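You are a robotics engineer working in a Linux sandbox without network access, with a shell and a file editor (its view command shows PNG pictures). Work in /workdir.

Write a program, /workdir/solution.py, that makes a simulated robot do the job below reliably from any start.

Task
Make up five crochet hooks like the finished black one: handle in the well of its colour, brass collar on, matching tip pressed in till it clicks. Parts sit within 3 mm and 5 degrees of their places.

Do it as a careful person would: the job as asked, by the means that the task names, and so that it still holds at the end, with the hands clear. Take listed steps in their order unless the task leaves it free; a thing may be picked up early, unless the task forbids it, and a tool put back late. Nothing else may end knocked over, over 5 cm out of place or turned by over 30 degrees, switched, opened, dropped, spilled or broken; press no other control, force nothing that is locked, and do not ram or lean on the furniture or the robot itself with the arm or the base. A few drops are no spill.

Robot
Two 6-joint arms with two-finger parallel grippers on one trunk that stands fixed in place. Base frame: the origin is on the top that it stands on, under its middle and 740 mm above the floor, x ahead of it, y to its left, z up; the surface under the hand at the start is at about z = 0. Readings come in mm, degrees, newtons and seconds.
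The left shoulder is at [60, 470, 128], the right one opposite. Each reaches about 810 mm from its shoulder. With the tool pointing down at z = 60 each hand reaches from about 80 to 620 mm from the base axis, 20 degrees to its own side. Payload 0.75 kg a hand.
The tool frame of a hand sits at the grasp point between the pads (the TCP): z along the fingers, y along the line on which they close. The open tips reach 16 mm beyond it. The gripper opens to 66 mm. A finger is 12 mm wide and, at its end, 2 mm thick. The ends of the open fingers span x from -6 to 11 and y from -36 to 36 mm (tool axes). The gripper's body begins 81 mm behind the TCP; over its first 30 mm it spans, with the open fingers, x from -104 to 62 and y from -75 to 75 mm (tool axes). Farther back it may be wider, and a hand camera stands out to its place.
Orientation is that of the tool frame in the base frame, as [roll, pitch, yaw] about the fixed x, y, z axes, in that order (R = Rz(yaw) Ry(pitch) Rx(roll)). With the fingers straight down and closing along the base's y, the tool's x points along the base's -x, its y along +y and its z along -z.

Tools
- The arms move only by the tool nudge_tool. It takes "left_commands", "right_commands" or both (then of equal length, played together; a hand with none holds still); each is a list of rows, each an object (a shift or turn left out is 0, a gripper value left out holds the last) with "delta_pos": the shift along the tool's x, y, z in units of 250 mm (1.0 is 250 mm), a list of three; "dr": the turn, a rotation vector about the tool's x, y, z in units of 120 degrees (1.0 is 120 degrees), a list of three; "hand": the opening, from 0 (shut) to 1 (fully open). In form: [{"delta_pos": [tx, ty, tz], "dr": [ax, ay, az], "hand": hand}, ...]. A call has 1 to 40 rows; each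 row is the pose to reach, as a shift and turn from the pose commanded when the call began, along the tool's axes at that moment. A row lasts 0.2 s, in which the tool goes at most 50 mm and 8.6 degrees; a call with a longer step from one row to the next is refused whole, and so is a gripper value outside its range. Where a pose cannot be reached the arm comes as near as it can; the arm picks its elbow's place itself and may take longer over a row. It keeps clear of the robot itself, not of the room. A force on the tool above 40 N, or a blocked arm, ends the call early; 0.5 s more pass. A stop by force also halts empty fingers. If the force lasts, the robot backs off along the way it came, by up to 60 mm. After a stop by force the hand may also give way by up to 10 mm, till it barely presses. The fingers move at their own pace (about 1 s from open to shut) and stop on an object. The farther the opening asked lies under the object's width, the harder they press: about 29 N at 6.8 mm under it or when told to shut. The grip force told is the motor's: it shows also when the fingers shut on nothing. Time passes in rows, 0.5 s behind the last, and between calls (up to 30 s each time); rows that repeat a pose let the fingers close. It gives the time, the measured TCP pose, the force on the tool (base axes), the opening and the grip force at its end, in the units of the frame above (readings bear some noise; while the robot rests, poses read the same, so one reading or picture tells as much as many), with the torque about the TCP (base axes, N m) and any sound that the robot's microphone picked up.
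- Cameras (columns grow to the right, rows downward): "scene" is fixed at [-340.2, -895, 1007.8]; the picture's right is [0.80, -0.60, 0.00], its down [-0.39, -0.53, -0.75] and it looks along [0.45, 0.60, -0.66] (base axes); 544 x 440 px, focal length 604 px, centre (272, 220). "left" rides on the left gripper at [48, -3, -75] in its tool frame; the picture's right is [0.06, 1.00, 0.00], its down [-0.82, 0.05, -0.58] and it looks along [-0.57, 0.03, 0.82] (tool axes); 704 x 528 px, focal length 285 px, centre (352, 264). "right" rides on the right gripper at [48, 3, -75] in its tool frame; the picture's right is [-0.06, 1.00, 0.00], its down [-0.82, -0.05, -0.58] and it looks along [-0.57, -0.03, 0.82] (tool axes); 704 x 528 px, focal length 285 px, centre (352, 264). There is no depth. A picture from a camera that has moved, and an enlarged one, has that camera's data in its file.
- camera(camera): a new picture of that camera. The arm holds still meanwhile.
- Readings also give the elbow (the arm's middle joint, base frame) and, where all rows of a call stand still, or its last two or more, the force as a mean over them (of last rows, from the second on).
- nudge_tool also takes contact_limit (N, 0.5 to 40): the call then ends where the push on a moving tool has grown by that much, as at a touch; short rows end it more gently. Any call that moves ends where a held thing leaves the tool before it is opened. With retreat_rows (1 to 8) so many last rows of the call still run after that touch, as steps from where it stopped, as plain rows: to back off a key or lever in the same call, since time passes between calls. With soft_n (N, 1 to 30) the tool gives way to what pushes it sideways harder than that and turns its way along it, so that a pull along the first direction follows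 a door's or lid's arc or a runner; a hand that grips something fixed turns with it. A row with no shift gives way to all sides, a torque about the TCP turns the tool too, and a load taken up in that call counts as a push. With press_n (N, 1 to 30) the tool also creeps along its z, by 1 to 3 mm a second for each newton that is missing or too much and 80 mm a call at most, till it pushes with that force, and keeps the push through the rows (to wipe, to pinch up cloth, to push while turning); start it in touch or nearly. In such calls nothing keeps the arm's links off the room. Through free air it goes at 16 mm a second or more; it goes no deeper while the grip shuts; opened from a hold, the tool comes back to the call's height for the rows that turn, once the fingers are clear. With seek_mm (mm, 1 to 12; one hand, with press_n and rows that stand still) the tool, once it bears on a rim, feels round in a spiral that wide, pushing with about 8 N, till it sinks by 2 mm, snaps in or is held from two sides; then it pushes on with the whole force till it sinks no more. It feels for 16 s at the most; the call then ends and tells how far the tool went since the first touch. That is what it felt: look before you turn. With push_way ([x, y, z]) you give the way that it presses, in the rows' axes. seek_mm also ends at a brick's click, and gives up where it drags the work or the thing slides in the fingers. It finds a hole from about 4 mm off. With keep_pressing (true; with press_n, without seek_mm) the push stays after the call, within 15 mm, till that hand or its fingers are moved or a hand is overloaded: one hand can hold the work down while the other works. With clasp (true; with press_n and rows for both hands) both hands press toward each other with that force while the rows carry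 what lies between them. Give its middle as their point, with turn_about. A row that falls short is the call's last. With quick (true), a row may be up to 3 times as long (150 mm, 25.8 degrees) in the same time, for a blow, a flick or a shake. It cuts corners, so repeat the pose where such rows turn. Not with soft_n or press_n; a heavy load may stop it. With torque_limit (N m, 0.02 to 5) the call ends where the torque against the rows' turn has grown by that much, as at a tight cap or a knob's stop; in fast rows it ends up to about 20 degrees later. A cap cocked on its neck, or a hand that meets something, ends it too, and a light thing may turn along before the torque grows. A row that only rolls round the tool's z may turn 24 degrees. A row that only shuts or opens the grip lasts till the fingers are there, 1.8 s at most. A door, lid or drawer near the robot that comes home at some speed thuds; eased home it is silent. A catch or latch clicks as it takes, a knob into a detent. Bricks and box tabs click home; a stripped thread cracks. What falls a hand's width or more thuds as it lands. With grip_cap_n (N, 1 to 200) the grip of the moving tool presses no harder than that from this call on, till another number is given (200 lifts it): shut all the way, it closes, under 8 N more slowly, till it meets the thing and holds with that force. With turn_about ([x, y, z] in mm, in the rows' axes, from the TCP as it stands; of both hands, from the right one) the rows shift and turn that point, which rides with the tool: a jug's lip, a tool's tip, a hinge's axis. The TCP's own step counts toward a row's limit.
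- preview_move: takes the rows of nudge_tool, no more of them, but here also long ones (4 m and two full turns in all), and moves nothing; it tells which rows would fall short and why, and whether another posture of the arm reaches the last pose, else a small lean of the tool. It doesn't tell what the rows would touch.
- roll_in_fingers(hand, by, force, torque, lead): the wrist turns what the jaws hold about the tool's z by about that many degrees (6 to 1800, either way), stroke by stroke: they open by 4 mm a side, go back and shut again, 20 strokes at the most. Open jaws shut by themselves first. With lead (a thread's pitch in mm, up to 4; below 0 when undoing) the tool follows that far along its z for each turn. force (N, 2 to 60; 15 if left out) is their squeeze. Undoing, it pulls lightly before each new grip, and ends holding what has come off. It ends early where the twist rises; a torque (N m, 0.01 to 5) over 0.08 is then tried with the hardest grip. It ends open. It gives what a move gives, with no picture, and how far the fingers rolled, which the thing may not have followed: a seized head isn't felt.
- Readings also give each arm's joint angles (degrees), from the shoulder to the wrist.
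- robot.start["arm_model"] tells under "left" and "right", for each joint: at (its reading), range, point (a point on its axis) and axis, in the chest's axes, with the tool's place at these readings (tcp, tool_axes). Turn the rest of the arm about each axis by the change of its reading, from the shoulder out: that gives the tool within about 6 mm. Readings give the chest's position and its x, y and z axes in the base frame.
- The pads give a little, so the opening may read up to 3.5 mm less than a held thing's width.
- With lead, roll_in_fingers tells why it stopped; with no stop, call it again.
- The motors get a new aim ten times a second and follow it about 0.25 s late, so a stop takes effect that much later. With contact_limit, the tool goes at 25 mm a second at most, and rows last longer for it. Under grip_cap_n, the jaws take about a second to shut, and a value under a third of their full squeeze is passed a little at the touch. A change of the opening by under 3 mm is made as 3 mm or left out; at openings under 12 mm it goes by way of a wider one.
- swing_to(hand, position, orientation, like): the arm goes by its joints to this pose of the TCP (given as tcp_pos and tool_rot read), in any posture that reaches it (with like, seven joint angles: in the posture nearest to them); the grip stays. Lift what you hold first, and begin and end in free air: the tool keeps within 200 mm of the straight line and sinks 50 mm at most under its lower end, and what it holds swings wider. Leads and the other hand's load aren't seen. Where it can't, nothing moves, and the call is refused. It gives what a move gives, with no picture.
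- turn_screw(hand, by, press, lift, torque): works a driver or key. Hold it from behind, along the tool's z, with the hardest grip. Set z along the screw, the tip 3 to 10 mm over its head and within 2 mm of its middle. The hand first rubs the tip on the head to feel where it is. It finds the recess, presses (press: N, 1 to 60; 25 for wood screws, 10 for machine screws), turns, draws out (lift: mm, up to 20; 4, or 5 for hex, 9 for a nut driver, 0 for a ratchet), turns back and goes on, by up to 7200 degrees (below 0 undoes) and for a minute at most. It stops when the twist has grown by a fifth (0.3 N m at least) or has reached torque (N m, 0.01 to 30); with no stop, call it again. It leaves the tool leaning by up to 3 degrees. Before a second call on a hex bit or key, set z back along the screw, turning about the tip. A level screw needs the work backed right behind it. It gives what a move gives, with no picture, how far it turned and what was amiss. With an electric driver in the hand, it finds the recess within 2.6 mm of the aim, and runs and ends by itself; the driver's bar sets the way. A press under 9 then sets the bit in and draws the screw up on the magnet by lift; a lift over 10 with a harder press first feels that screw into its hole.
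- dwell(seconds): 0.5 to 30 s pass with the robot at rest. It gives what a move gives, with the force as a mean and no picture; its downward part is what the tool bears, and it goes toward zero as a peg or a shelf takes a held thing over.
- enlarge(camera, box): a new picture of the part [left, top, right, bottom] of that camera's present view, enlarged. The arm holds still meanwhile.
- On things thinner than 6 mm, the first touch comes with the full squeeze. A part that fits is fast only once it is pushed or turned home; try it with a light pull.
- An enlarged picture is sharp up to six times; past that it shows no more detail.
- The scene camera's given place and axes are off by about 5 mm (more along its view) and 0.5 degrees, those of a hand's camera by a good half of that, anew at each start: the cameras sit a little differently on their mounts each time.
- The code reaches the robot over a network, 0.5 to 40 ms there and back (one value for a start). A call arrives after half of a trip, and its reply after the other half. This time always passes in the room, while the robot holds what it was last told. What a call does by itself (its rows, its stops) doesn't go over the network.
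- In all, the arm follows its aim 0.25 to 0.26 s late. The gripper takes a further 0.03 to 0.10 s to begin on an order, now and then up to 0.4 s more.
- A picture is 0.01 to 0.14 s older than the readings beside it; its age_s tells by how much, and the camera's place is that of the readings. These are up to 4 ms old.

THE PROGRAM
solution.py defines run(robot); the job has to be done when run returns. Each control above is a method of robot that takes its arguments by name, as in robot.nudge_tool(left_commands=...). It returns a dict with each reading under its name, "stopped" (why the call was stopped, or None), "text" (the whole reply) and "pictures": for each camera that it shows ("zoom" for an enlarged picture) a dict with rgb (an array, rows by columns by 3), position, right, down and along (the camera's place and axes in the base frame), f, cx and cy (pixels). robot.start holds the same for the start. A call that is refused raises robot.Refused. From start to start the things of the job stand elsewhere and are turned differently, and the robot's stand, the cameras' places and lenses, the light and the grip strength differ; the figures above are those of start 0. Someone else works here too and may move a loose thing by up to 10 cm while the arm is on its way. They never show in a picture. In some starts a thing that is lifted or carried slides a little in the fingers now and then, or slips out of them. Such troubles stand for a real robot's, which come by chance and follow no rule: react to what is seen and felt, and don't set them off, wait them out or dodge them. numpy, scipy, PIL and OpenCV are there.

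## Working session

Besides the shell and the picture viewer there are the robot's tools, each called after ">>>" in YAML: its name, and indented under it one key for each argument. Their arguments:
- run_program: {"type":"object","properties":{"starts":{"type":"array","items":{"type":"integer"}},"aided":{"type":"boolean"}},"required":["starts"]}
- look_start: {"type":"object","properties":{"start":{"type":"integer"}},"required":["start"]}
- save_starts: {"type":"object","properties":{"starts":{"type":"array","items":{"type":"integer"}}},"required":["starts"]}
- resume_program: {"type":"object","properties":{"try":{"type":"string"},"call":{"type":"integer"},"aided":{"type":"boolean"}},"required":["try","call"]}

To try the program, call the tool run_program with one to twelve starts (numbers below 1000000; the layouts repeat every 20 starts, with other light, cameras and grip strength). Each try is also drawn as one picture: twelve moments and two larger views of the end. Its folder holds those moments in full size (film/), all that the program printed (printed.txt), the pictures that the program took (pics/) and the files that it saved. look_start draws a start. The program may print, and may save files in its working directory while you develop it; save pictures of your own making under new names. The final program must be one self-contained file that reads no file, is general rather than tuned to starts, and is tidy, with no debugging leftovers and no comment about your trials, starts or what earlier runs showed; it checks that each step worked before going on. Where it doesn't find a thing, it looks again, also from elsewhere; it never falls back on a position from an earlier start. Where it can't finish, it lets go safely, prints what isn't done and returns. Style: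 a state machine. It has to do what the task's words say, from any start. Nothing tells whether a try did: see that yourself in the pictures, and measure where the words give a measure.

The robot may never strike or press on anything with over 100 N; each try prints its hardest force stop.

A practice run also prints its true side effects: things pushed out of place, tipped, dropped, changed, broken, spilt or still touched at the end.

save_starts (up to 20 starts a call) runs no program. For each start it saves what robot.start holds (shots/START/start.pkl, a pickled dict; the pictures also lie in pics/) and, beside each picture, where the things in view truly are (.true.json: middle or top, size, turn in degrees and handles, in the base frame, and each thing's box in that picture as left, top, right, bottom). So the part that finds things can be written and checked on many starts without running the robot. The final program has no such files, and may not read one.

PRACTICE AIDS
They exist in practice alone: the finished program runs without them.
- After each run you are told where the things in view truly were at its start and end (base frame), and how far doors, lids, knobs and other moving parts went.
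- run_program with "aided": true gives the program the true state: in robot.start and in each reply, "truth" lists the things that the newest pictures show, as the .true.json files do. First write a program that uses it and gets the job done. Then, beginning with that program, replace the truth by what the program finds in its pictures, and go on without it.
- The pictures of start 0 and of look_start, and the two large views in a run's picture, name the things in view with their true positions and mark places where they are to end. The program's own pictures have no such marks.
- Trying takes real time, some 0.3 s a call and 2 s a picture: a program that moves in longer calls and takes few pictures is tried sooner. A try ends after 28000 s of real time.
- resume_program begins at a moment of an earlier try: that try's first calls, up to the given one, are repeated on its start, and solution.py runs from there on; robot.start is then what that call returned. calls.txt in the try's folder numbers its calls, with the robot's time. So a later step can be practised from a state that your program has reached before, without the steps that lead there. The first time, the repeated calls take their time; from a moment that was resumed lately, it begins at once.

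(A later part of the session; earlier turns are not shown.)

```bash
cd /workdir; ls; ls dev; wc -l src/*; cat dev/build.sh; cat dev/ed.py; cat dev/lint.py
```

```text
dev
pics
runs
shots
solution.py
src
start0
a1.py
a2.py
base.py
build.sh
c1.py
c10.py
c2.py
c3.py
c4.py
c5.py
c6.py
c7.py
c8.py
c9.py
ce.py
core.py
dbg.py
drop.py
e1.py
e2.py
e3.py
e4.py
e5.py
e6.py
e7.py
e8.py
e9.py
ed.py
ent.py
f1.py
f2.py
f3.py
f4.py
f5.py
f6.py
fx.py
g1.py
g2.py
h1.py
h10.py
h11.py
h12.py
h2.py
h3.py
h4.py
h5.py
h6.py
h7.py
h8.py
h9.py
ins.py
k1.py
k10.py
k11.py
k12.py
k13.py
k14.py
k15.py
k2.py
k3.py
k4.py
k5.py
k6.py
k7.py
k8.py
k9.py
kin.py
lay.pkl
lint.py
load.py
mont.py
n1.py
n1b.py
n2.py
n3.py
n4.py
n5.py
n6.py
n7.py
old_sysid.py
only.py
p1.py
p2.py
p3.py
plot.py
res.pkl
shove.py
skip.py
src_023
src_028
src_030
src_036
sum.py
t1.py
t2.py
v1.py
vis0.py
weak.py
y1.py
y2.py
   97 src/10_geometry.py
  326 src/20_arm.py
  189 src/30_vision.py
  187 src/40_things.py
  377 src/50_world.py
  587 src/60_job.py
 1763 total
#!/bin/bash
# usage: build.sh [suffix files...]
cd /workdir; cat src/[0-9]*.py "$@" > solution.py; python3 -c "import ast;ast.parse(open('solution.py').read())"; cat src/[0-9]*.py > dev/core.py
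python3 dev/lint.py dev/core.py
"""Checked edits: from ed import *; with F('60') as f: f.r(old, new); f.between(start, end, new)"""
import glob
class F:
    def __init__(self, key): self.p = key if '/' in key else glob.glob('/workdir/src/%s*' % key)[0]
    def __enter__(self): self.s = open(self.p).read(); return self
    def __exit__(self, t, *a):
        if t is None: open(self.p, 'w').write(self.s)
    def r(self, old, new, n=1):
        assert self.s.count(old) == n, (self.s.count(old), old); self.s = self.s.replace(old, new)
    def between(self, a, b, new):
        i = self.s.index(a); j = self.s.index(b, i + 1) if b else len(self.s); self.s = self.s[:i] + new + self.s[j:]
import ast, sys, builtins, numpy as np, cv2, itertools
src = open(sys.argv[1]).read(); tree = ast.parse(src)
known = set()
for o in (np, np.ndarray, np.linalg, cv2, itertools, list, dict, str, set, float): known |= set(dir(o))
known |= set('start Refused nudge_tool camera enlarge swing_to dwell preview_move equations __name__'.split())
names = set(dir(builtins)); defs = set(); used = set()
for n in ast.walk(tree):
    if isinstance(n, (ast.FunctionDef, ast.ClassDef)): known.add(n.name); names.add(n.name); defs.add(n.name)
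    if isinstance(n, ast.Attribute) and isinstance(n.ctx, ast.Store): known.add(n.attr); defs.add(n.attr)
    if isinstance(n, ast.Name) and isinstance(n.ctx, ast.Store): known.add(n.id); names.add(n.id)
    if isinstance(n, ast.arg): names.add(n.arg)
    if isinstance(n, ast.alias): names.add(n.asname or n.name)
    if isinstance(n, ast.ExceptHandler) and n.name: names.add(n.name)
for n in ast.walk(tree):
    if isinstance(n, ast.Attribute) and isinstance(n.ctx, ast.Load):
        used.add(n.attr)
        if n.attr not in known: print('ATTR', n.lineno, n.attr)
    if isinstance(n, ast.Name) and isinstance(n.ctx, ast.Load):
        used.add(n.id)
        if n.id not in names: print('NAME', n.lineno, n.id)
un = sorted(d for d in defs - used if not d.startswith('__'))
if un: print('unused:', *un)
import symtable
top = symtable.symtable(src, 'x', 'exec'); glob = {s.get_name() for s in top.get_symbols() if s.is_assigned() or s.is_imported() or s.is_namespace()} | set(dir(builtins))
def walk(t):
    for s in t.get_symbols():
        if s.is_global() and s.is_referenced() and s.get_name() not in glob: print('GLOBAL', t.get_name(), s.get_name())
    for c in t.get_children(): walk(c)
walk(top)
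```

```bash
cd /workdir; cat -n src/60_job.py
```

```text
     1	
     2	# ---------------------------------------------------------------- the job
     3	
     4	PAD = np.array([2.9, 0.0, 11.0])  # where the pads hold a part, in the tool frame
     5	DEPTHS = {"handle": WELL_DEPTH, "collar": 11.3, "tip": STEM}  # from a part's mouth down to its seat
     6	CATCH = 4.3  # how far above its seat a tip rests before it is pressed
     7	FLIP = pose(spin(0, np.pi), 12 * UP)  # a collar is the same from either end
     8	NOTCH_VIEWS = 0.7 * np.abs(np.abs(TURNS - np.pi) - 55 * DEG)  # how poorly the camera sees a notch, per grasp
     9	ACROSS = (90, -90, 72, -72, 108, -108, 55, -55, 125, -125)  # leans, in degrees, that pick up a lying part
    10	SURVEY = ((290, 150), (290, -450), (290, -130), (290, -290), (290, 10), (290, 290), (380, -450),
    11	          (380, -130), (380, 150), (200, -130), (200, -400), (200, 150))
    12	TABLE = tuple(itertools.product((140, 300, 460), range(-660, 530, 170)))
    13	PATIENCE = 10  # setbacks with one part before it is left alone
    14	
    15	
    16	class Goal:
    17	    """Where a part goes: its seat on a fixture, how deep that lies, and its hook unless it is only parked."""
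    18	
    19	    def __init__(self, fixture, seat, depth, colour=None):
    20	        self.fixture, self.seat, self.depth, self.colour = fixture, np.array(seat, float), depth, colour
    21	
    22	    def place(self, turn=0.0):
    23	        return self.fixture.place() @ pose(spin(2, turn), self.seat)
    24	
    25	    def point(self):
    26	        return self.place()[:3, 3]
    27	
    28	    def turns(self, part):
    29	        """How a part may be turned about its axis here: the notches all face like the black one."""
    30	        return TURNS[:1] if self.colour and part.kind == "tip" else TURNS
    31	
    32	
    33	class Move:
    34	    """One transfer: an arm takes a part with a grasp (the tool's pose in the part's frame) to a goal."""
    35	
    36	    def __init__(self, arm, part, grasp, goal, cost):
    37	        self.arm, self.part, self.grasp, self.goal, self.cost = arm, part, grasp, goal, cost
    38	        self.opening = part.width + (17 if part.upright() else 11)
    39	        self.turn, self.tries = 0.0, 0
    40	
    41	
    42	def grasps(part, lean):
    43	    """The grasps all round a part in which the fingers lean by so many degrees from its axis."""
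    44	    pad = PAD + 1.5 * UP * (abs(lean) > 40)  # keeps the fingertips off what a part lies on
    45	    return [pose(R, part.hold * UP - R @ pad) for R in pointing(TURNS, lean * DEG)]
    46	
    47	
    48	class Job:
    49	    """The state machine. Each state is a method that returns the next state."""
    50	
    51	    def __init__(self, robot):
    52	        self.robot, self.world = robot, World(robot)
    53	        self.hooks = {colour: {} for colour in COLOURS}
    54	        self.spares = {kind: [] for kind in SEATS}  # places where parts have stood
    55	        self.spots = iter(SURVEY)
    56	        self.move, self.known_strains = None, {}
    57	        self.troubles = 0
    58	
    59	    def run(self):
    60	        state = self.start
    61	        while state:
    62	            try:
    63	                self.world.note('STATE', state.__name__, self.move and (self.move.arm.side, str(self.move.part)))
    64	                state = state()
    65	            except (Trouble, self.robot.Refused) as trouble:
    66	                print(f"{state.__name__}: {trouble}")
    67	                self.world.note('TROUBLE', trouble)
    68	                self.troubles += 1
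    69	                state = self.recover if self.troubles < 60 else self.finish
    70	
    71	    # ------------------------------------------------------------ states
    72	
    73	    def start(self):
    74	        """Find each camera's place on its hand."""
    75	        for arm in self.world.arms:
    76	            arm.mount, share = calibrate_mount(self.robot.start["pictures"][arm.side], arm.read_mount, arm.opening)
    77	            self.world.note('mount', share)
    78	        return self.choose
    79	
    80	    def survey(self):
    81	        """Look from the next spot for the stand and the two boards, and for the parts on a board."""
    82	        world, spot = self.world, next(self.spots, None)
    83	        if spot is None:
    84	            print("not found:", ", ".join(fixture.name for fixture in world.fixtures if not fixture.found))
    85	            return self.finish
    86	        arm, shot = self.look_at(spot)
    87	        for fixture in (world.stand, world.tray, world.rack):
    88	            if fixture.found or not world.fix(arm, shot, fixture, (np.array(spot), (130, 170))):
    89	                continue
    90	            if fixture is not world.stand:
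    91	                centre = fixture.place()[:3, 3]
    92	                close = world.zoom(arm, shot, [centre + 40 * UP])
    93	                for part in self.missing():
    94	                    if self.home(part) is fixture:
    95	                        world.hunt([close], part, centre, 130, fixture)
    96	            if fixture is world.tray:
    97	                world.face_tips()
    98	        return self.choose
    99	
   100	    def relocate(self):
   101	        """Look from above for a fixture that has been moved, then go on with the part in hand, if any."""
   102	        fixture = self.astray()[0]
   103	        fixture.relocations += 1
   104	        centre = fixture.place()[:2, 3]
   105	        for aside in (0, 80, -80, 160, -160):
   106	            arm, shot = self.look_at(centre, aside)
   107	            if self.world.fix(arm, shot, fixture, (centre, (130, 130))):
   108	                return self.carry if self.move else self.choose
   109	        print(f"cannot find the {fixture.name}")
   110	        return self.finish
   111	
   112	    def search(self):
   113	        """Look for a missing part where it was last, or else at the next nearest spot of the table."""
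   114	        world, part = self.world, self.missing()[0]
   115	        last = (self.home(part).place()[:3, 3] if part.last is None else part.last)[:2]
   116	        spots = [last, *sorted(TABLE, key=lambda spot: norm(spot - last))]
   117	        part.searches += 1
   118	        if part.searches > len(spots):
   119	            print(f"cannot find the {part}")
   120	            part.setbacks = PATIENCE
   121	        else:
   122	            spot = spots[part.searches - 1]
   123	            shots = [world.zoom(*self.look_at(spot, aside), [[*spot, 0]]) for aside in (-50, 50)]
   124	            world.hunt(shots, part, spot, 130) or world.hunt(shots[::-1], part, spot, 130)
   125	        return self.choose
   126	
   127	    def choose(self):
   128	        """Plan the next transfer: first the handles, then the collars, then the tips."""
   129	        self.move, self.known_strains = None, {}
   130	        if not all(fixture.found for fixture in self.world.fixtures):
   131	            return self.survey
   132	        if self.astray():
   133	            return self.relocate
   134	        if self.missing():
   135	            return self.search
   136	        for kind in SEATS:
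   137	            moves = []
   138	            for part, goal in self.tasks(kind):
   139	                moves += self.options(part, part.place(), goal) or self.pickups(part, goal)
   140	                if moves and kind != "handle":
   141	                    break
   142	            if moves:
   143	                self.move = move = min(moves, key=lambda m: (m.part.upright(), m.cost))
   144	                self.world.note('plan', move.arm.side, move.part, move.goal.colour, move.cost, move.grasp[:3, 2])
   145	                return self.approach
   146	        return self.finish
   147	
   148	    def approach(self):
   149	        """Bring the open fingers around the part, measuring it on the way down."""
   150	        world, move = self.world, self.move
   151	        arm, part = move.arm, move.part
   152	        self.make_room(arm)
   153	        top = part.length - part.hold + 5 if part.upright() else 15
   154	        world.travel(arm, shifted(part.place() @ move.grasp, (top + 35) * UP), move.opening)
   155	        for height in (top + 8, 6, 0):
   156	            shot = world.look(arm)
   157	            self.confirm(part.holder)
   158	            close = world.zoom(arm, shot, part.ends()) if part.kind == "tip" else shot
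   159	            if not world.refit(close, part, 3.0, around=20):
   160	                part.lose()
   161	                world.blanks.append(part.last)
   162	                raise Trouble(f"the {part} is not where it was")
   163	            arm.settle(shifted(part.place() @ move.grasp, height * UP), PAD, 2.5 if height else 1.0)
   164	        return self.take
   165	
   166	    def take(self):
   167	        """Shut the fingers and lift the part clear. A tip that is in its handle already is pressed again."""
   168	        world, move = self.world, self.move
   169	        arm, part = move.arm, move.part
   170	        arm.grip(0)
   171	        if not part.width - 4 < arm.opening < part.width + 1.5:
   172	            arm.grip(move.opening)
   173	            raise Trouble(f"missed the {part}")
   174	        spares = self.spares[part.kind]
   175	        if part.holder is self.home(part) and part.place()[2, 2] > PLUMB:
   176	            if all(norm(spare.seat - part.local[:3, 3]) > 15 for spare in spares):
   177	                spares.append(Goal(part.holder, part.local[:3, 3], max(round(BOARD_TOP - part.local[2, 3], 1), 0)))
   178	        local = inverse(arm.place()) @ part.place()
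   179	        local = local @ FLIP if part.kind == "collar" and local[2, 2] > 0 else local
   180	        R = aligning(local[:3, 2], local[:3, 2] * [1, 0, 1]) @ local[:3, :3]
   181	        part.holder, part.local = arm, pose(R, carry(local, part.hold * UP) * [1, 0, 1] - part.hold * R[:, 2])
   182	        arm.held, arm.heard, world.blanks = part, [], []
   183	        if part.pressings:
   184	            return self.press
   185	        if not arm.rise(32):
   186	            raise Trouble(f"could not lift the {part}")
   187	        self.measure_held()
   188	        return self.carry
   189	
   190	    def carry(self):
   191	        """Take the part over its mouth, or to a spare place if the way it is held does not suit."""
   192	        move = self.move
   193	        arm, part = move.arm, move.part
   194	        grasp = inverse(part.local)
   195	        notch_seen = part.facing_known and norm(carry(part.local, part.hold * UP) - PAD) < 10
   196	        suits = not move.goal.colour or move.tries < 8 and (part.kind != "tip" or notch_seen or part.setbacks > 5)
   197	        for goal in ([move.goal] if suits else []) + self.free_spares(part):
   198	            cost, turn = min((self.strain(arm, part, goal.place(turn), grasp, 0), turn) for turn in goal.turns(part))
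   199	            if cost < np.inf:
   200	                part.setbacks += goal is not move.goal
   201	                move.goal, move.turn = goal, turn
   202	                self.world.travel(arm, self.over_seat(goal.depth + 42))
   203	                return self.line_up
   204	        return self.lay_down
   205	
   206	    def line_up(self):
   207	        """Come down in steps to just over the mouth, measuring the part and the mouth."""
   208	        world, move = self.world, self.move
   209	        arm, part, goal = move.arm, move.part, move.goal
   210	        for height in (20, 7):
   211	            before = part.local
   212	            close = self.measure_held()
   213	            self.confirm(goal.fixture)
   214	            change = inverse(before) @ part.local
   215	            if norm(change[:3, 3]) > 6 or norm(rotation_vector(change[:3, :3])) > 5 * DEG:
   216	                raise Trouble(f"the {part} has moved in the fingers")
   217	            handle = self.handle_below()
   218	            if handle and angle_between(close.eye - handle.ends()[1], UP) > 13 * DEG:  # else the part hides it
   219	                handle.put(shifted(goal.place(), -SEATS[part.kind] * UP), world.stand)
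   220	                if not world.refit(close, handle, 0.4):
   221	                    raise Trouble(f"cannot see the {handle}")
   222	            arm.settle(self.over_seat(goal.depth + height), part.local[:3, 3], 1.5)
   223	        world.look(arm)
   224	        self.confirm(goal.fixture)
   225	        return self.enter if goal.depth > 3 else self.insert
   226	
   227	    def enter(self):
   228	        """Step down into the mouth. A part that lands on the rim is lifted and aimed anew, in a spiral."""
   229	        move = self.move
   230	        arm, part, depth = move.arm, move.part, move.goal.depth
   231	        aside = 0.35 * np.sqrt(max(move.tries - 1, 0)) * spin(2, 2.4 * move.tries)[:, 0]
   232	        arm.settle(shifted(self.over_seat(depth + 2), aside), part.local[:3, 3], 0.6, 6)
   233	        push = 0
   234	        for _ in range(8):
   235	            self.world.note('left', part.place()[:3, 3] - self.seat(), 'enter', push, part.place()[:2, 2] / DEG)
   236	            if self.height() < depth - 3.5:
   237	                return self.insert
   238	            if push > (6 if self.height() < depth - 1.7 else 0):
   239	                break
   240	            push += 3 * (not self.sink(np.clip(10 / arm.firmness(), 2.5, 6.5), aside, push))
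   241	        move.tries += 1
   242	        if move.tries % 8 == 0:
   243	            raise Trouble(f"the {part} does not go in")
   244	        again = move.tries % 2
   245	        arm.rise(depth + (7 if again else 30) - self.height())
   246	        return self.enter if again else self.line_up
   247	
   248	    def insert(self):
   249	        """Lower the part to its seat, or a tip to its catch, pressing lightly where it sticks."""
   250	        arm, part = self.move.arm, self.move.part
   251	        catches = part.kind == "tip" and self.move.goal.colour
   252	        rest, push, aside = CATCH if catches else 0.4, 0, self.aside()
   253	        for _ in range(24):
   254	            left = self.height() - rest
   255	            if left < 1 or push > 13:
   256	                break
   257	            step = min(left, 2.5 if push else np.clip(14 / arm.firmness(), 3.0, 7.0))
   258	            push = max(push - 3, 0) if self.sink(step, aside, push) else push + 3
   259	            self.world.note('left', part.place()[:3, 3] - self.seat(), push, part.place()[:2, 2] / DEG)
   260	        if self.height() > rest + 4:
   261	            raise Trouble(f"the {part} is stuck on its way in")
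   262	        return self.press if catches else self.release
   263	
   264	    def press(self):
   265	        """Push the tip straight down, harder and harder, until it snaps in."""
   266	        arm, part = self.move.arm, self.move.part
   267	        aside = self.aside()
   268	        part.pressings += 1
< truncated lines 269-325 >
... 325	            return self.choose
   326	        arm, part = move.arm, move.part
   327	        part.setbacks += 1
   328	        if arm.held:
   329	            arm.grip(0)
   330	            over_mouth = norm(self.aside()) < 5 and self.height() < move.goal.depth + 25
   331	            if self.snapped() or not self.holds(arm) and over_mouth:
   332	                return self.release
   333	            if not self.holds(arm):
   334	                arm.held = None
   335	                part.lose()
   336	            elif part.pressings:
   337	                return self.release
   338	        if not arm.held:
   339	            self.move = None
   340	        arm.rise(np.clip(230 - arm.place()[2, 3], 0, 90 if self.astray() else 35))
   341	        if not arm.held:
   342	            return self.choose
   343	        self.measure_held()
   344	        if self.astray():
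   345	            return self.relocate
   346	        return self.carry if part.setbacks < PATIENCE and move.tries < 24 else self.lay_down
   347	
   348	    def lay_down(self):
   349	        """Set the part in hand down on a clear spot of the table, to be taken anew."""
   350	        part = self.move.part
   351	        self.let_go(self.move.arm)
   352	        raise Trouble(f"had to lay the {part} down")
   353	
   354	    def finish(self):
   355	        """Let go, take the hands clear and say what is not done."""
   356	        for arm in self.world.arms:
   357	            try:
   358	                if arm.held:
   359	                    self.let_go(arm)
   360	                self.park(arm)
   361	            except (Trouble, self.robot.Refused) as trouble:
   362	                print(f"the {arm.side} hand is not parked: {trouble}")
   363	        for colour, hook in self.hooks.items():
   364	            for kind in SEATS:
   365	                if kind not in hook:
   366	                    print(f"not done: the {kind} of the {colour} hook")
   367	
   368	    # ------------------------------------------------------------ planning
   369	
   370	    def home(self, part):
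   371	        return self.world.rack if part.kind == "handle" else self.world.tray
   372	
   373	    def astray(self):
   374	        return [fixture for fixture in self.world.fixtures if fixture.astray]
   375	
   376	    def confirm(self, fixture):
   377	        if fixture in self.astray():
   378	            raise Trouble(f"the {fixture.name} is not where it was")
   379	
   380	    def missing(self):
   381	        parts = (*self.world.handles.values(), *self.world.tips.values(), *self.world.collars)
   382	        return [part for part in parts if part.local is None and part.setbacks < PATIENCE]
   383	
   384	    def free_spares(self, part):
   385	        balls = np.vstack([other.balls(other.place()) for other in self.world.parts() if other.holder not in self.world.arms])
   386	        return [spare for spare in self.spares[part.kind] if norm(balls[:, :2] - spare.point()[:2]).min() > 22]
   387	
   388	    def tasks(self, kind):
   389	        """The parts of a kind that can go on next, each with its goal."""
   390	        world = self.world
   391	        for colour, hook in reversed(self.hooks.items()):
   392	            if len(hook) == list(SEATS).index(kind):
   393	                seat = world.stand.wells[colour] + (SEATS[kind] - WELL_DEPTH) * UP
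   394	                for part in {"handle": [world.handles[colour]], "collar": world.collars, "tip": [world.tips[colour]]}[kind]:
   395	                    if not part.fitted and part.setbacks < PATIENCE:
   396	                        yield part, Goal(world.stand, seat, DEPTHS[kind], colour)
   397	
   398	    def options(self, part, T, goal):
   399	        """The moves that take a part from pose T to its goal, or to a spare place from where it can get there."""
   400	        arms = self.world.arms
   401	        moves = [move for arm in arms for move in self.plan(arm, part, T, goal)]
   402	        for spare in self.free_spares(part) if min([m.cost for m in moves] + [np.inf]) > 7 else []:
   403	            onward = [move.cost for arm in arms for move in self.plan(arm, part, spare.place(), goal)]
   404	            for arm in arms if onward else []:
   405	                for move in self.plan(arm, part, T, spare):
   406	                    move.cost += 6 + min(onward)
   407	                    moves.append(move)
   408	        return moves
   409	
   410	    def pickups(self, part, goal):
   411	        """The moves that only pick up a part that lies badly, to lay it down better."""
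   412	        places = {"handle": (-25, 0, -50, -70), "collar": (-2,), "tip": (0, 15, 32)}[part.kind]
   413	        for arm, lean, (rank, place) in itertools.product(self.world.arms, ACROSS, enumerate(places)):
   414	            costs = self.strains(arm, part, part.place() @ pose(p=place * UP), lean)
   415	            cost = costs.min() + rank + abs(abs(lean) - 90) / 4
   416	            if cost < np.inf:
   417	                yield Move(arm, part, pose(p=place * UP) @ grasps(part, lean)[costs.argmin()], goal, cost)
   418	
   419	    def plan(self, arm, part, T, goal):
   420	        """The easiest move, if there is any, by which an arm takes a part from pose T to the goal."""
   421	        if max(norm(point[:2] - arm.chain.shoulder[:2]) for point in (T[:3, 3], goal.point())) > 760:
   422	            return []
   423	        if T[2, 2] > 0.8:
   424	            leans = (0, 12, 22, 30, 36) if part.kind == "handle" else (0, 12, 22)
   425	        else:
   426	            leans = (-45, 45, -55, 55) if part.kind == "handle" or not goal.colour else ()
   427	        ends = [np.eye(4), FLIP] if part.kind == "collar" else [np.eye(4)]
   428	        best = []
   429	        for lean in leans:
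   430	            if best and 2 * (lean / 22) ** 2 > best[0].cost:
   431	                break
   432	            takes = np.array([self.strains(arm, part, T @ end, lean) for end in ends])
   433	            if takes.min() < np.inf:
   434	                sets = self.strains(arm, part, goal.place(), lean)
   435	                costs = takes + (sets.min() if len(goal.turns(part)) > 1 else sets + NOTCH_VIEWS)
   436	                end, turn = np.unravel_index(costs.argmin(), costs.shape)
   437	                if costs.min() < (best[0].cost if best else np.inf):
   438	                    best = [Move(arm, part, ends[end] @ grasps(part, lean)[turn], goal, costs.min())]
   439	        return best
   440	
   441	    def strains(self, arm, part, T, lean):
   442	        key = arm.side, part.kind, part.width, T.tobytes(), lean
   443	        if key not in self.known_strains:
   444	            self.known_strains[key] = np.array([self.strain(arm, part, T, grasp) for grasp in grasps(part, lean)])
   445	        return self.known_strains[key]
   446	
   447	    def strain(self, arm, part, T, grasp, margin=1):
   448	        """How awkward it is to work with a grasp on a part at pose T; infinite if it can't be done."""
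   449	        world, tool = self.world, T @ grasp
   450	        if tool[2, 2] > -0.4 or abs(tool[2, 1]) > 0.3:
   451	            return np.inf
   452	        postures = np.array([arm.posture(shifted(tool, height * UP)) for height in (0, 14, 30, 48, 68)])
   453	        if min(arm.chain.slack(q) for q in postures) < (margin - 1) * 4 * DEG:
   454	            return np.inf
   455	        near = [other for other in world.parts() if other is part or norm(other.place()[:2, 3] - T[:2, 3]) < 8]
   456	        gap = world.clearance(arm, postures, part.width + (17 if T[2, 2] > 0.8 else 11), but=near, other_arm=False)
   457	        if gap[0] < 2 * margin - 1.5 or gap[1:].min() < 3 * margin + 1:
   458	            return np.inf
   459	        elbow, (roll, pitch, turn) = postures[:, 2].min() / DEG, np.abs(postures[0, 3:]) / DEG
   460	        lean = angle_between(grasp[:3, 2], -UP) / DEG
   461	        along_stand = world.stand.covers(T[:3, 3]) * (tool[:3, 1] @ world.stand.place()[:3, 1]) ** 4
   462	        return (max(0, 14 - gap[1:].min()) * 0.6 + (max(0, 60 - elbow) / 14) ** 2 + (roll / 45) ** 2
   463	                + max(0, 35 - pitch) / 8 + (turn / 110) ** 2 + (min(lean, 55) / 22) ** 2
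   464	                + 2 * along_stand + 15 * abs(tool[2, 1]))
   465	
   466	    # ------------------------------------------------------------ shared moves
   467	
   468	    def look_at(self, spot, aside=0.0):
   469	        """Look down on a spot of the table with the nearer hand, from so many mm to the left of it."""
   470	        world = self.world
   471	        arm = world.left if spot[1] > 0 else world.right
   472	        heading = bearing(np.array(spot) - arm.chain.shoulder[:2])
   473	        for back in range(0, 400, 20):
   474	            T = pose(pointing(heading, min(back, 150) / 10 * DEG), [*spot, 260] + spin(2, heading) @ [-back, aside, 0])
   475	            if arm.chain.slack(arm.posture(T)) > 0:
   476	                break
   477	        self.make_room(arm)
   478	        world.travel(arm, T, None if arm.held else arm.FULL_OPENING)
   479	        return arm, world.look(arm)
   480	
   481	    def park(self, arm):
   482	        home = arm.chain.shoulder * [0, 1.1, 0] + [330, 0, 270]
   483	        if norm(arm.place()[:3, 3] - home) > 40:
   484	            self.world.travel(arm, pose(pointing(0), home))
   485	
   486	    def make_room(self, arm):
   487	        self.park(self.world.arms[arm is self.world.left])
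   488	
   489	    def set_downs(self, arm):
   490	        """Tool poses just over clear spots of the table, with their costs, for what the hand holds.
   491	
   492	        A part is to lie or stand there so that it can be taken to its goal; at worst it is left as it is held.
   493	        """
   494	        world, part = self.world, arm.held
   495	        goal = next((goal for other, goal in self.tasks(part.kind) if other is part), None)
   496	        for reach, angle, turn in itertools.product((260, 330, 400), range(-60, 61, 15), range(0, 360, 90)):
   497	            spot = arm.chain.shoulder * [1, 1, 0] + reach * spin(2, angle * DEG)[:, 0]
   498	            down = pointing((angle + turn) * DEG)
   499	            axis = down @ part.local[:3, 2]
   500	            for wanted, stays in ((axis * [1, 1, 0], True), (UP, part.kind != "tip"), (axis, False)):
   501	                R = aligning(axis, wanted) @ down
   502	                balls = part.balls(pose(R) @ part.local)
   503	                T = pose(R, spot + (20 - (balls[:, 2] - balls[:, 3]).min()) * UP)
   504	                q = arm.posture(T)
   505	                if R[2, 2] < -0.5 and arm.chain.slack(q) > 0:
   506	                    room = world.clearance(arm, q[None], 40, part.balls(part.local))[0]
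   507	                    there = shifted(T @ part.local, -20 * UP)
   508	                    onward = self.options(part, there, goal) if goal and stays and room > 12 else []
   509	                    ease = min([move.cost for move in onward] + [70 - 10 * stays])
   510	                    yield ease + 5 * max(18 - room, 0) + 0.02 * norm(spot[:2] - [300, -150]), T
   511	
   512	    def let_go(self, arm):
   513	        """Lower what a hand holds onto a clear spot of the table until it rests, then open and rise."""
   514	        part = arm.held
   515	        self.world.travel(arm, min(self.set_downs(arm), key=lambda s: s[0])[1])
   516	        for _ in range(10):
   517	            height = arm.place()[2, 3]
   518	            if not arm.rise(-4) or height - arm.place()[2, 3] < 1.3:
   519	                break
   520	        arm.relax()
   521	        arm.grip(part.width + 11)
   522	        arm.held = None
   523	        part.lose()
   524	        arm.rise(80)
   525	
   526	    # ------------------------------------------------------------ the part in hand
   527	
   528	    @staticmethod
   529	    def holds(arm):
   530	        return arm.opening > 1.5
   531	
   532	    def snapped(self):
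   533	        move = self.move
   534	        return move.part.kind == "tip" and any("snap" in sound or "click" in sound for sound in move.arm.heard)
   535	
   536	    def handle_below(self):
   537	        part, goal = self.move.part, self.move.goal
   538	        return self.hooks[goal.colour]["handle"] if goal.colour and part.kind != "handle" else None
   539	
   540	    def seat(self):
   541	        """Where the foot of the part in hand is to end."""
   542	        handle, move = self.handle_below(), self.move
   543	        return carry(handle.place(), SEATS[move.part.kind] * UP) if handle else move.goal.point()
   544	
   545	    def height(self):
   546	        return self.move.part.place()[2, 3] - self.seat()[2]
   547	
   548	    def aside(self):
   549	        return (self.move.part.place()[:3, 3] - self.seat()) * [1, 1, 0]
   550	
   551	    def over_seat(self, height):
   552	        """The tool's pose that has the part in hand upright, at a height over its seat.
   553	
   554	        A collar or a tip is lowered by the shoulder alone, so it starts with a lean that this undoes.
   555	        """
   556	        move, axis = self.move, UP
   557	        if move.part.kind != "handle":
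   558	            out = (self.seat() - move.arm.chain.shoulder) * [1, 1, 0]
   559	            axis = UP - out * (min(height, move.goal.depth + 2) - 3) / (out @ out)
   560	        R = aligning(UP, axis) @ move.goal.place(move.turn)[:3, :3]
   561	        return pose(R, self.seat() + height * UP) @ inverse(move.part.local)
   562	
   563	    def sink(self, step, aside, push):
   564	        """Lower the part by a step, keeping its foot so far aside from the seat. False if it stalls."""
   565	        arm, part, height = self.move.arm, self.move.part, self.height()
   566	        joints = (1, 1, 1, 1, 1, 1) if part.kind == "handle" else (1, 1, 0, 1, 1, 0)
   567	        free = arm.inch(shifted(self.over_seat(height - step), aside), part.local[:3, 3], push, joints)
   568	        if not self.holds(arm) or not free:
   569	            raise Trouble(f"the hand with the {part} was stopped")
   570	        return height - self.height() > 0.3 * step
   571	
   572	    def measure_held(self):
   573	        """Measure how the part sits in the fingers. Returns the enlarged shot."""
   574	        world, arm, part = self.world, self.move.arm, self.move.part
   575	        if not self.holds(arm):
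   576	            raise Trouble(f"lost the {part}")
   577	        foot, top = part.ends()
   578	        close = world.zoom(arm, world.look(arm), [foot + 30 * unit(foot - top), top])
   579	        world.refit_held(close, part, arm.place() @ pose(p=PAD))
   580	        if part.kind == "tip":
   581	            world.find_notch(close, part)
   582	        world.note('held', part, carry(part.local, part.hold * UP), part.local[:3, 2])
   583	        return close
   584	
   585	
   586	def run(robot):
   587	    Job(robot).run()
```

```bash
cd /workdir; sed -n 262,326p src/60_job.py
```

```text
        return self.press if catches else self.release

    def press(self):
        """Push the tip straight down, harder and harder, until it snaps in."""
        arm, part = self.move.arm, self.move.part
        aside = self.aside()
        part.pressings += 1
        for push in (8, 12, 15, 18, 21, 24, 27, 27):
            if self.snapped() or self.height() < -12:
                break
            self.sink(1.0, aside, push)
            self.world.note('pressed', push, part.place()[:3, 3] - self.seat(), part.place()[:2, 2] / DEG, arm.heard)
        return self.face if self.snapped() else self.release

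    def face(self):
        """See that the notch of the seated tip faces like the black one; if not, turn the tip."""
        arm, part = self.move.arm, self.move.part
        arm.relax()
        for _ in range(3):
            self.measure_held()
            turn = bearing(part.place()[:3, 0] @ self.move.goal.place()[:3, :3])
            self.world.note('facing', turn / DEG, part.place()[:2, 2] / DEG)
            if abs(turn) < 2 * DEG:
                break
            arm.follow([arm.reach(part.place() @ pose(spin(2, -turn)) @ inverse(part.local))], learn=False)
        return self.release

    def release(self):
        """Open the fingers and draw the hand up clear of the part."""
        move = self.move
        arm, part, goal = move.arm, move.part, move.goal
        loose = part.kind == "tip" and goal.colour and not self.snapped()
        there = pose(goal.place(move.turn)[:3, :3], self.seat() + CATCH * bool(loose) * UP)
        arm.relax()
        arm.grip(move.opening - 3)
        arm.held = None
        part.put(there, goal.fixture)
        arm.rise(part.length - part.hold + 25)
        return self.check

    def check(self):
        """See that the part sits in its place. A tip must also have snapped in."""
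        world, move = self.world, self.move
        arm, part, goal = move.arm, move.part, move.goal
        shot = world.zoom(arm, world.look(arm), part.ends())
        least = 0.36 if part.kind == "collar" else 0.48
        if not world.refit(shot, part, 1.0 if goal.depth else 3.0, least=least) and not self.snapped():
            part.lose()
            raise Trouble(f"the {part} is not in its place")
        if goal.colour and part.kind == "tip" and not self.snapped():
            if part.pressings < 3:
                raise Trouble(f"the {part} has not snapped in")
            print(f"no snap was heard from the {part}")
        if goal.colour:
            self.hooks[goal.colour][part.kind], part.fitted = part, True
        return self.choose

    def recover(self):
        """Get clear of the trouble, see what the hand still holds, and go on from there."""
        move = self.move
        if not move:
            for arm in self.world.arms:
                arm.rise(max(0, 230 - arm.place()[2, 3]))
            return self.choose
        arm, part = move.arm, move.part
```

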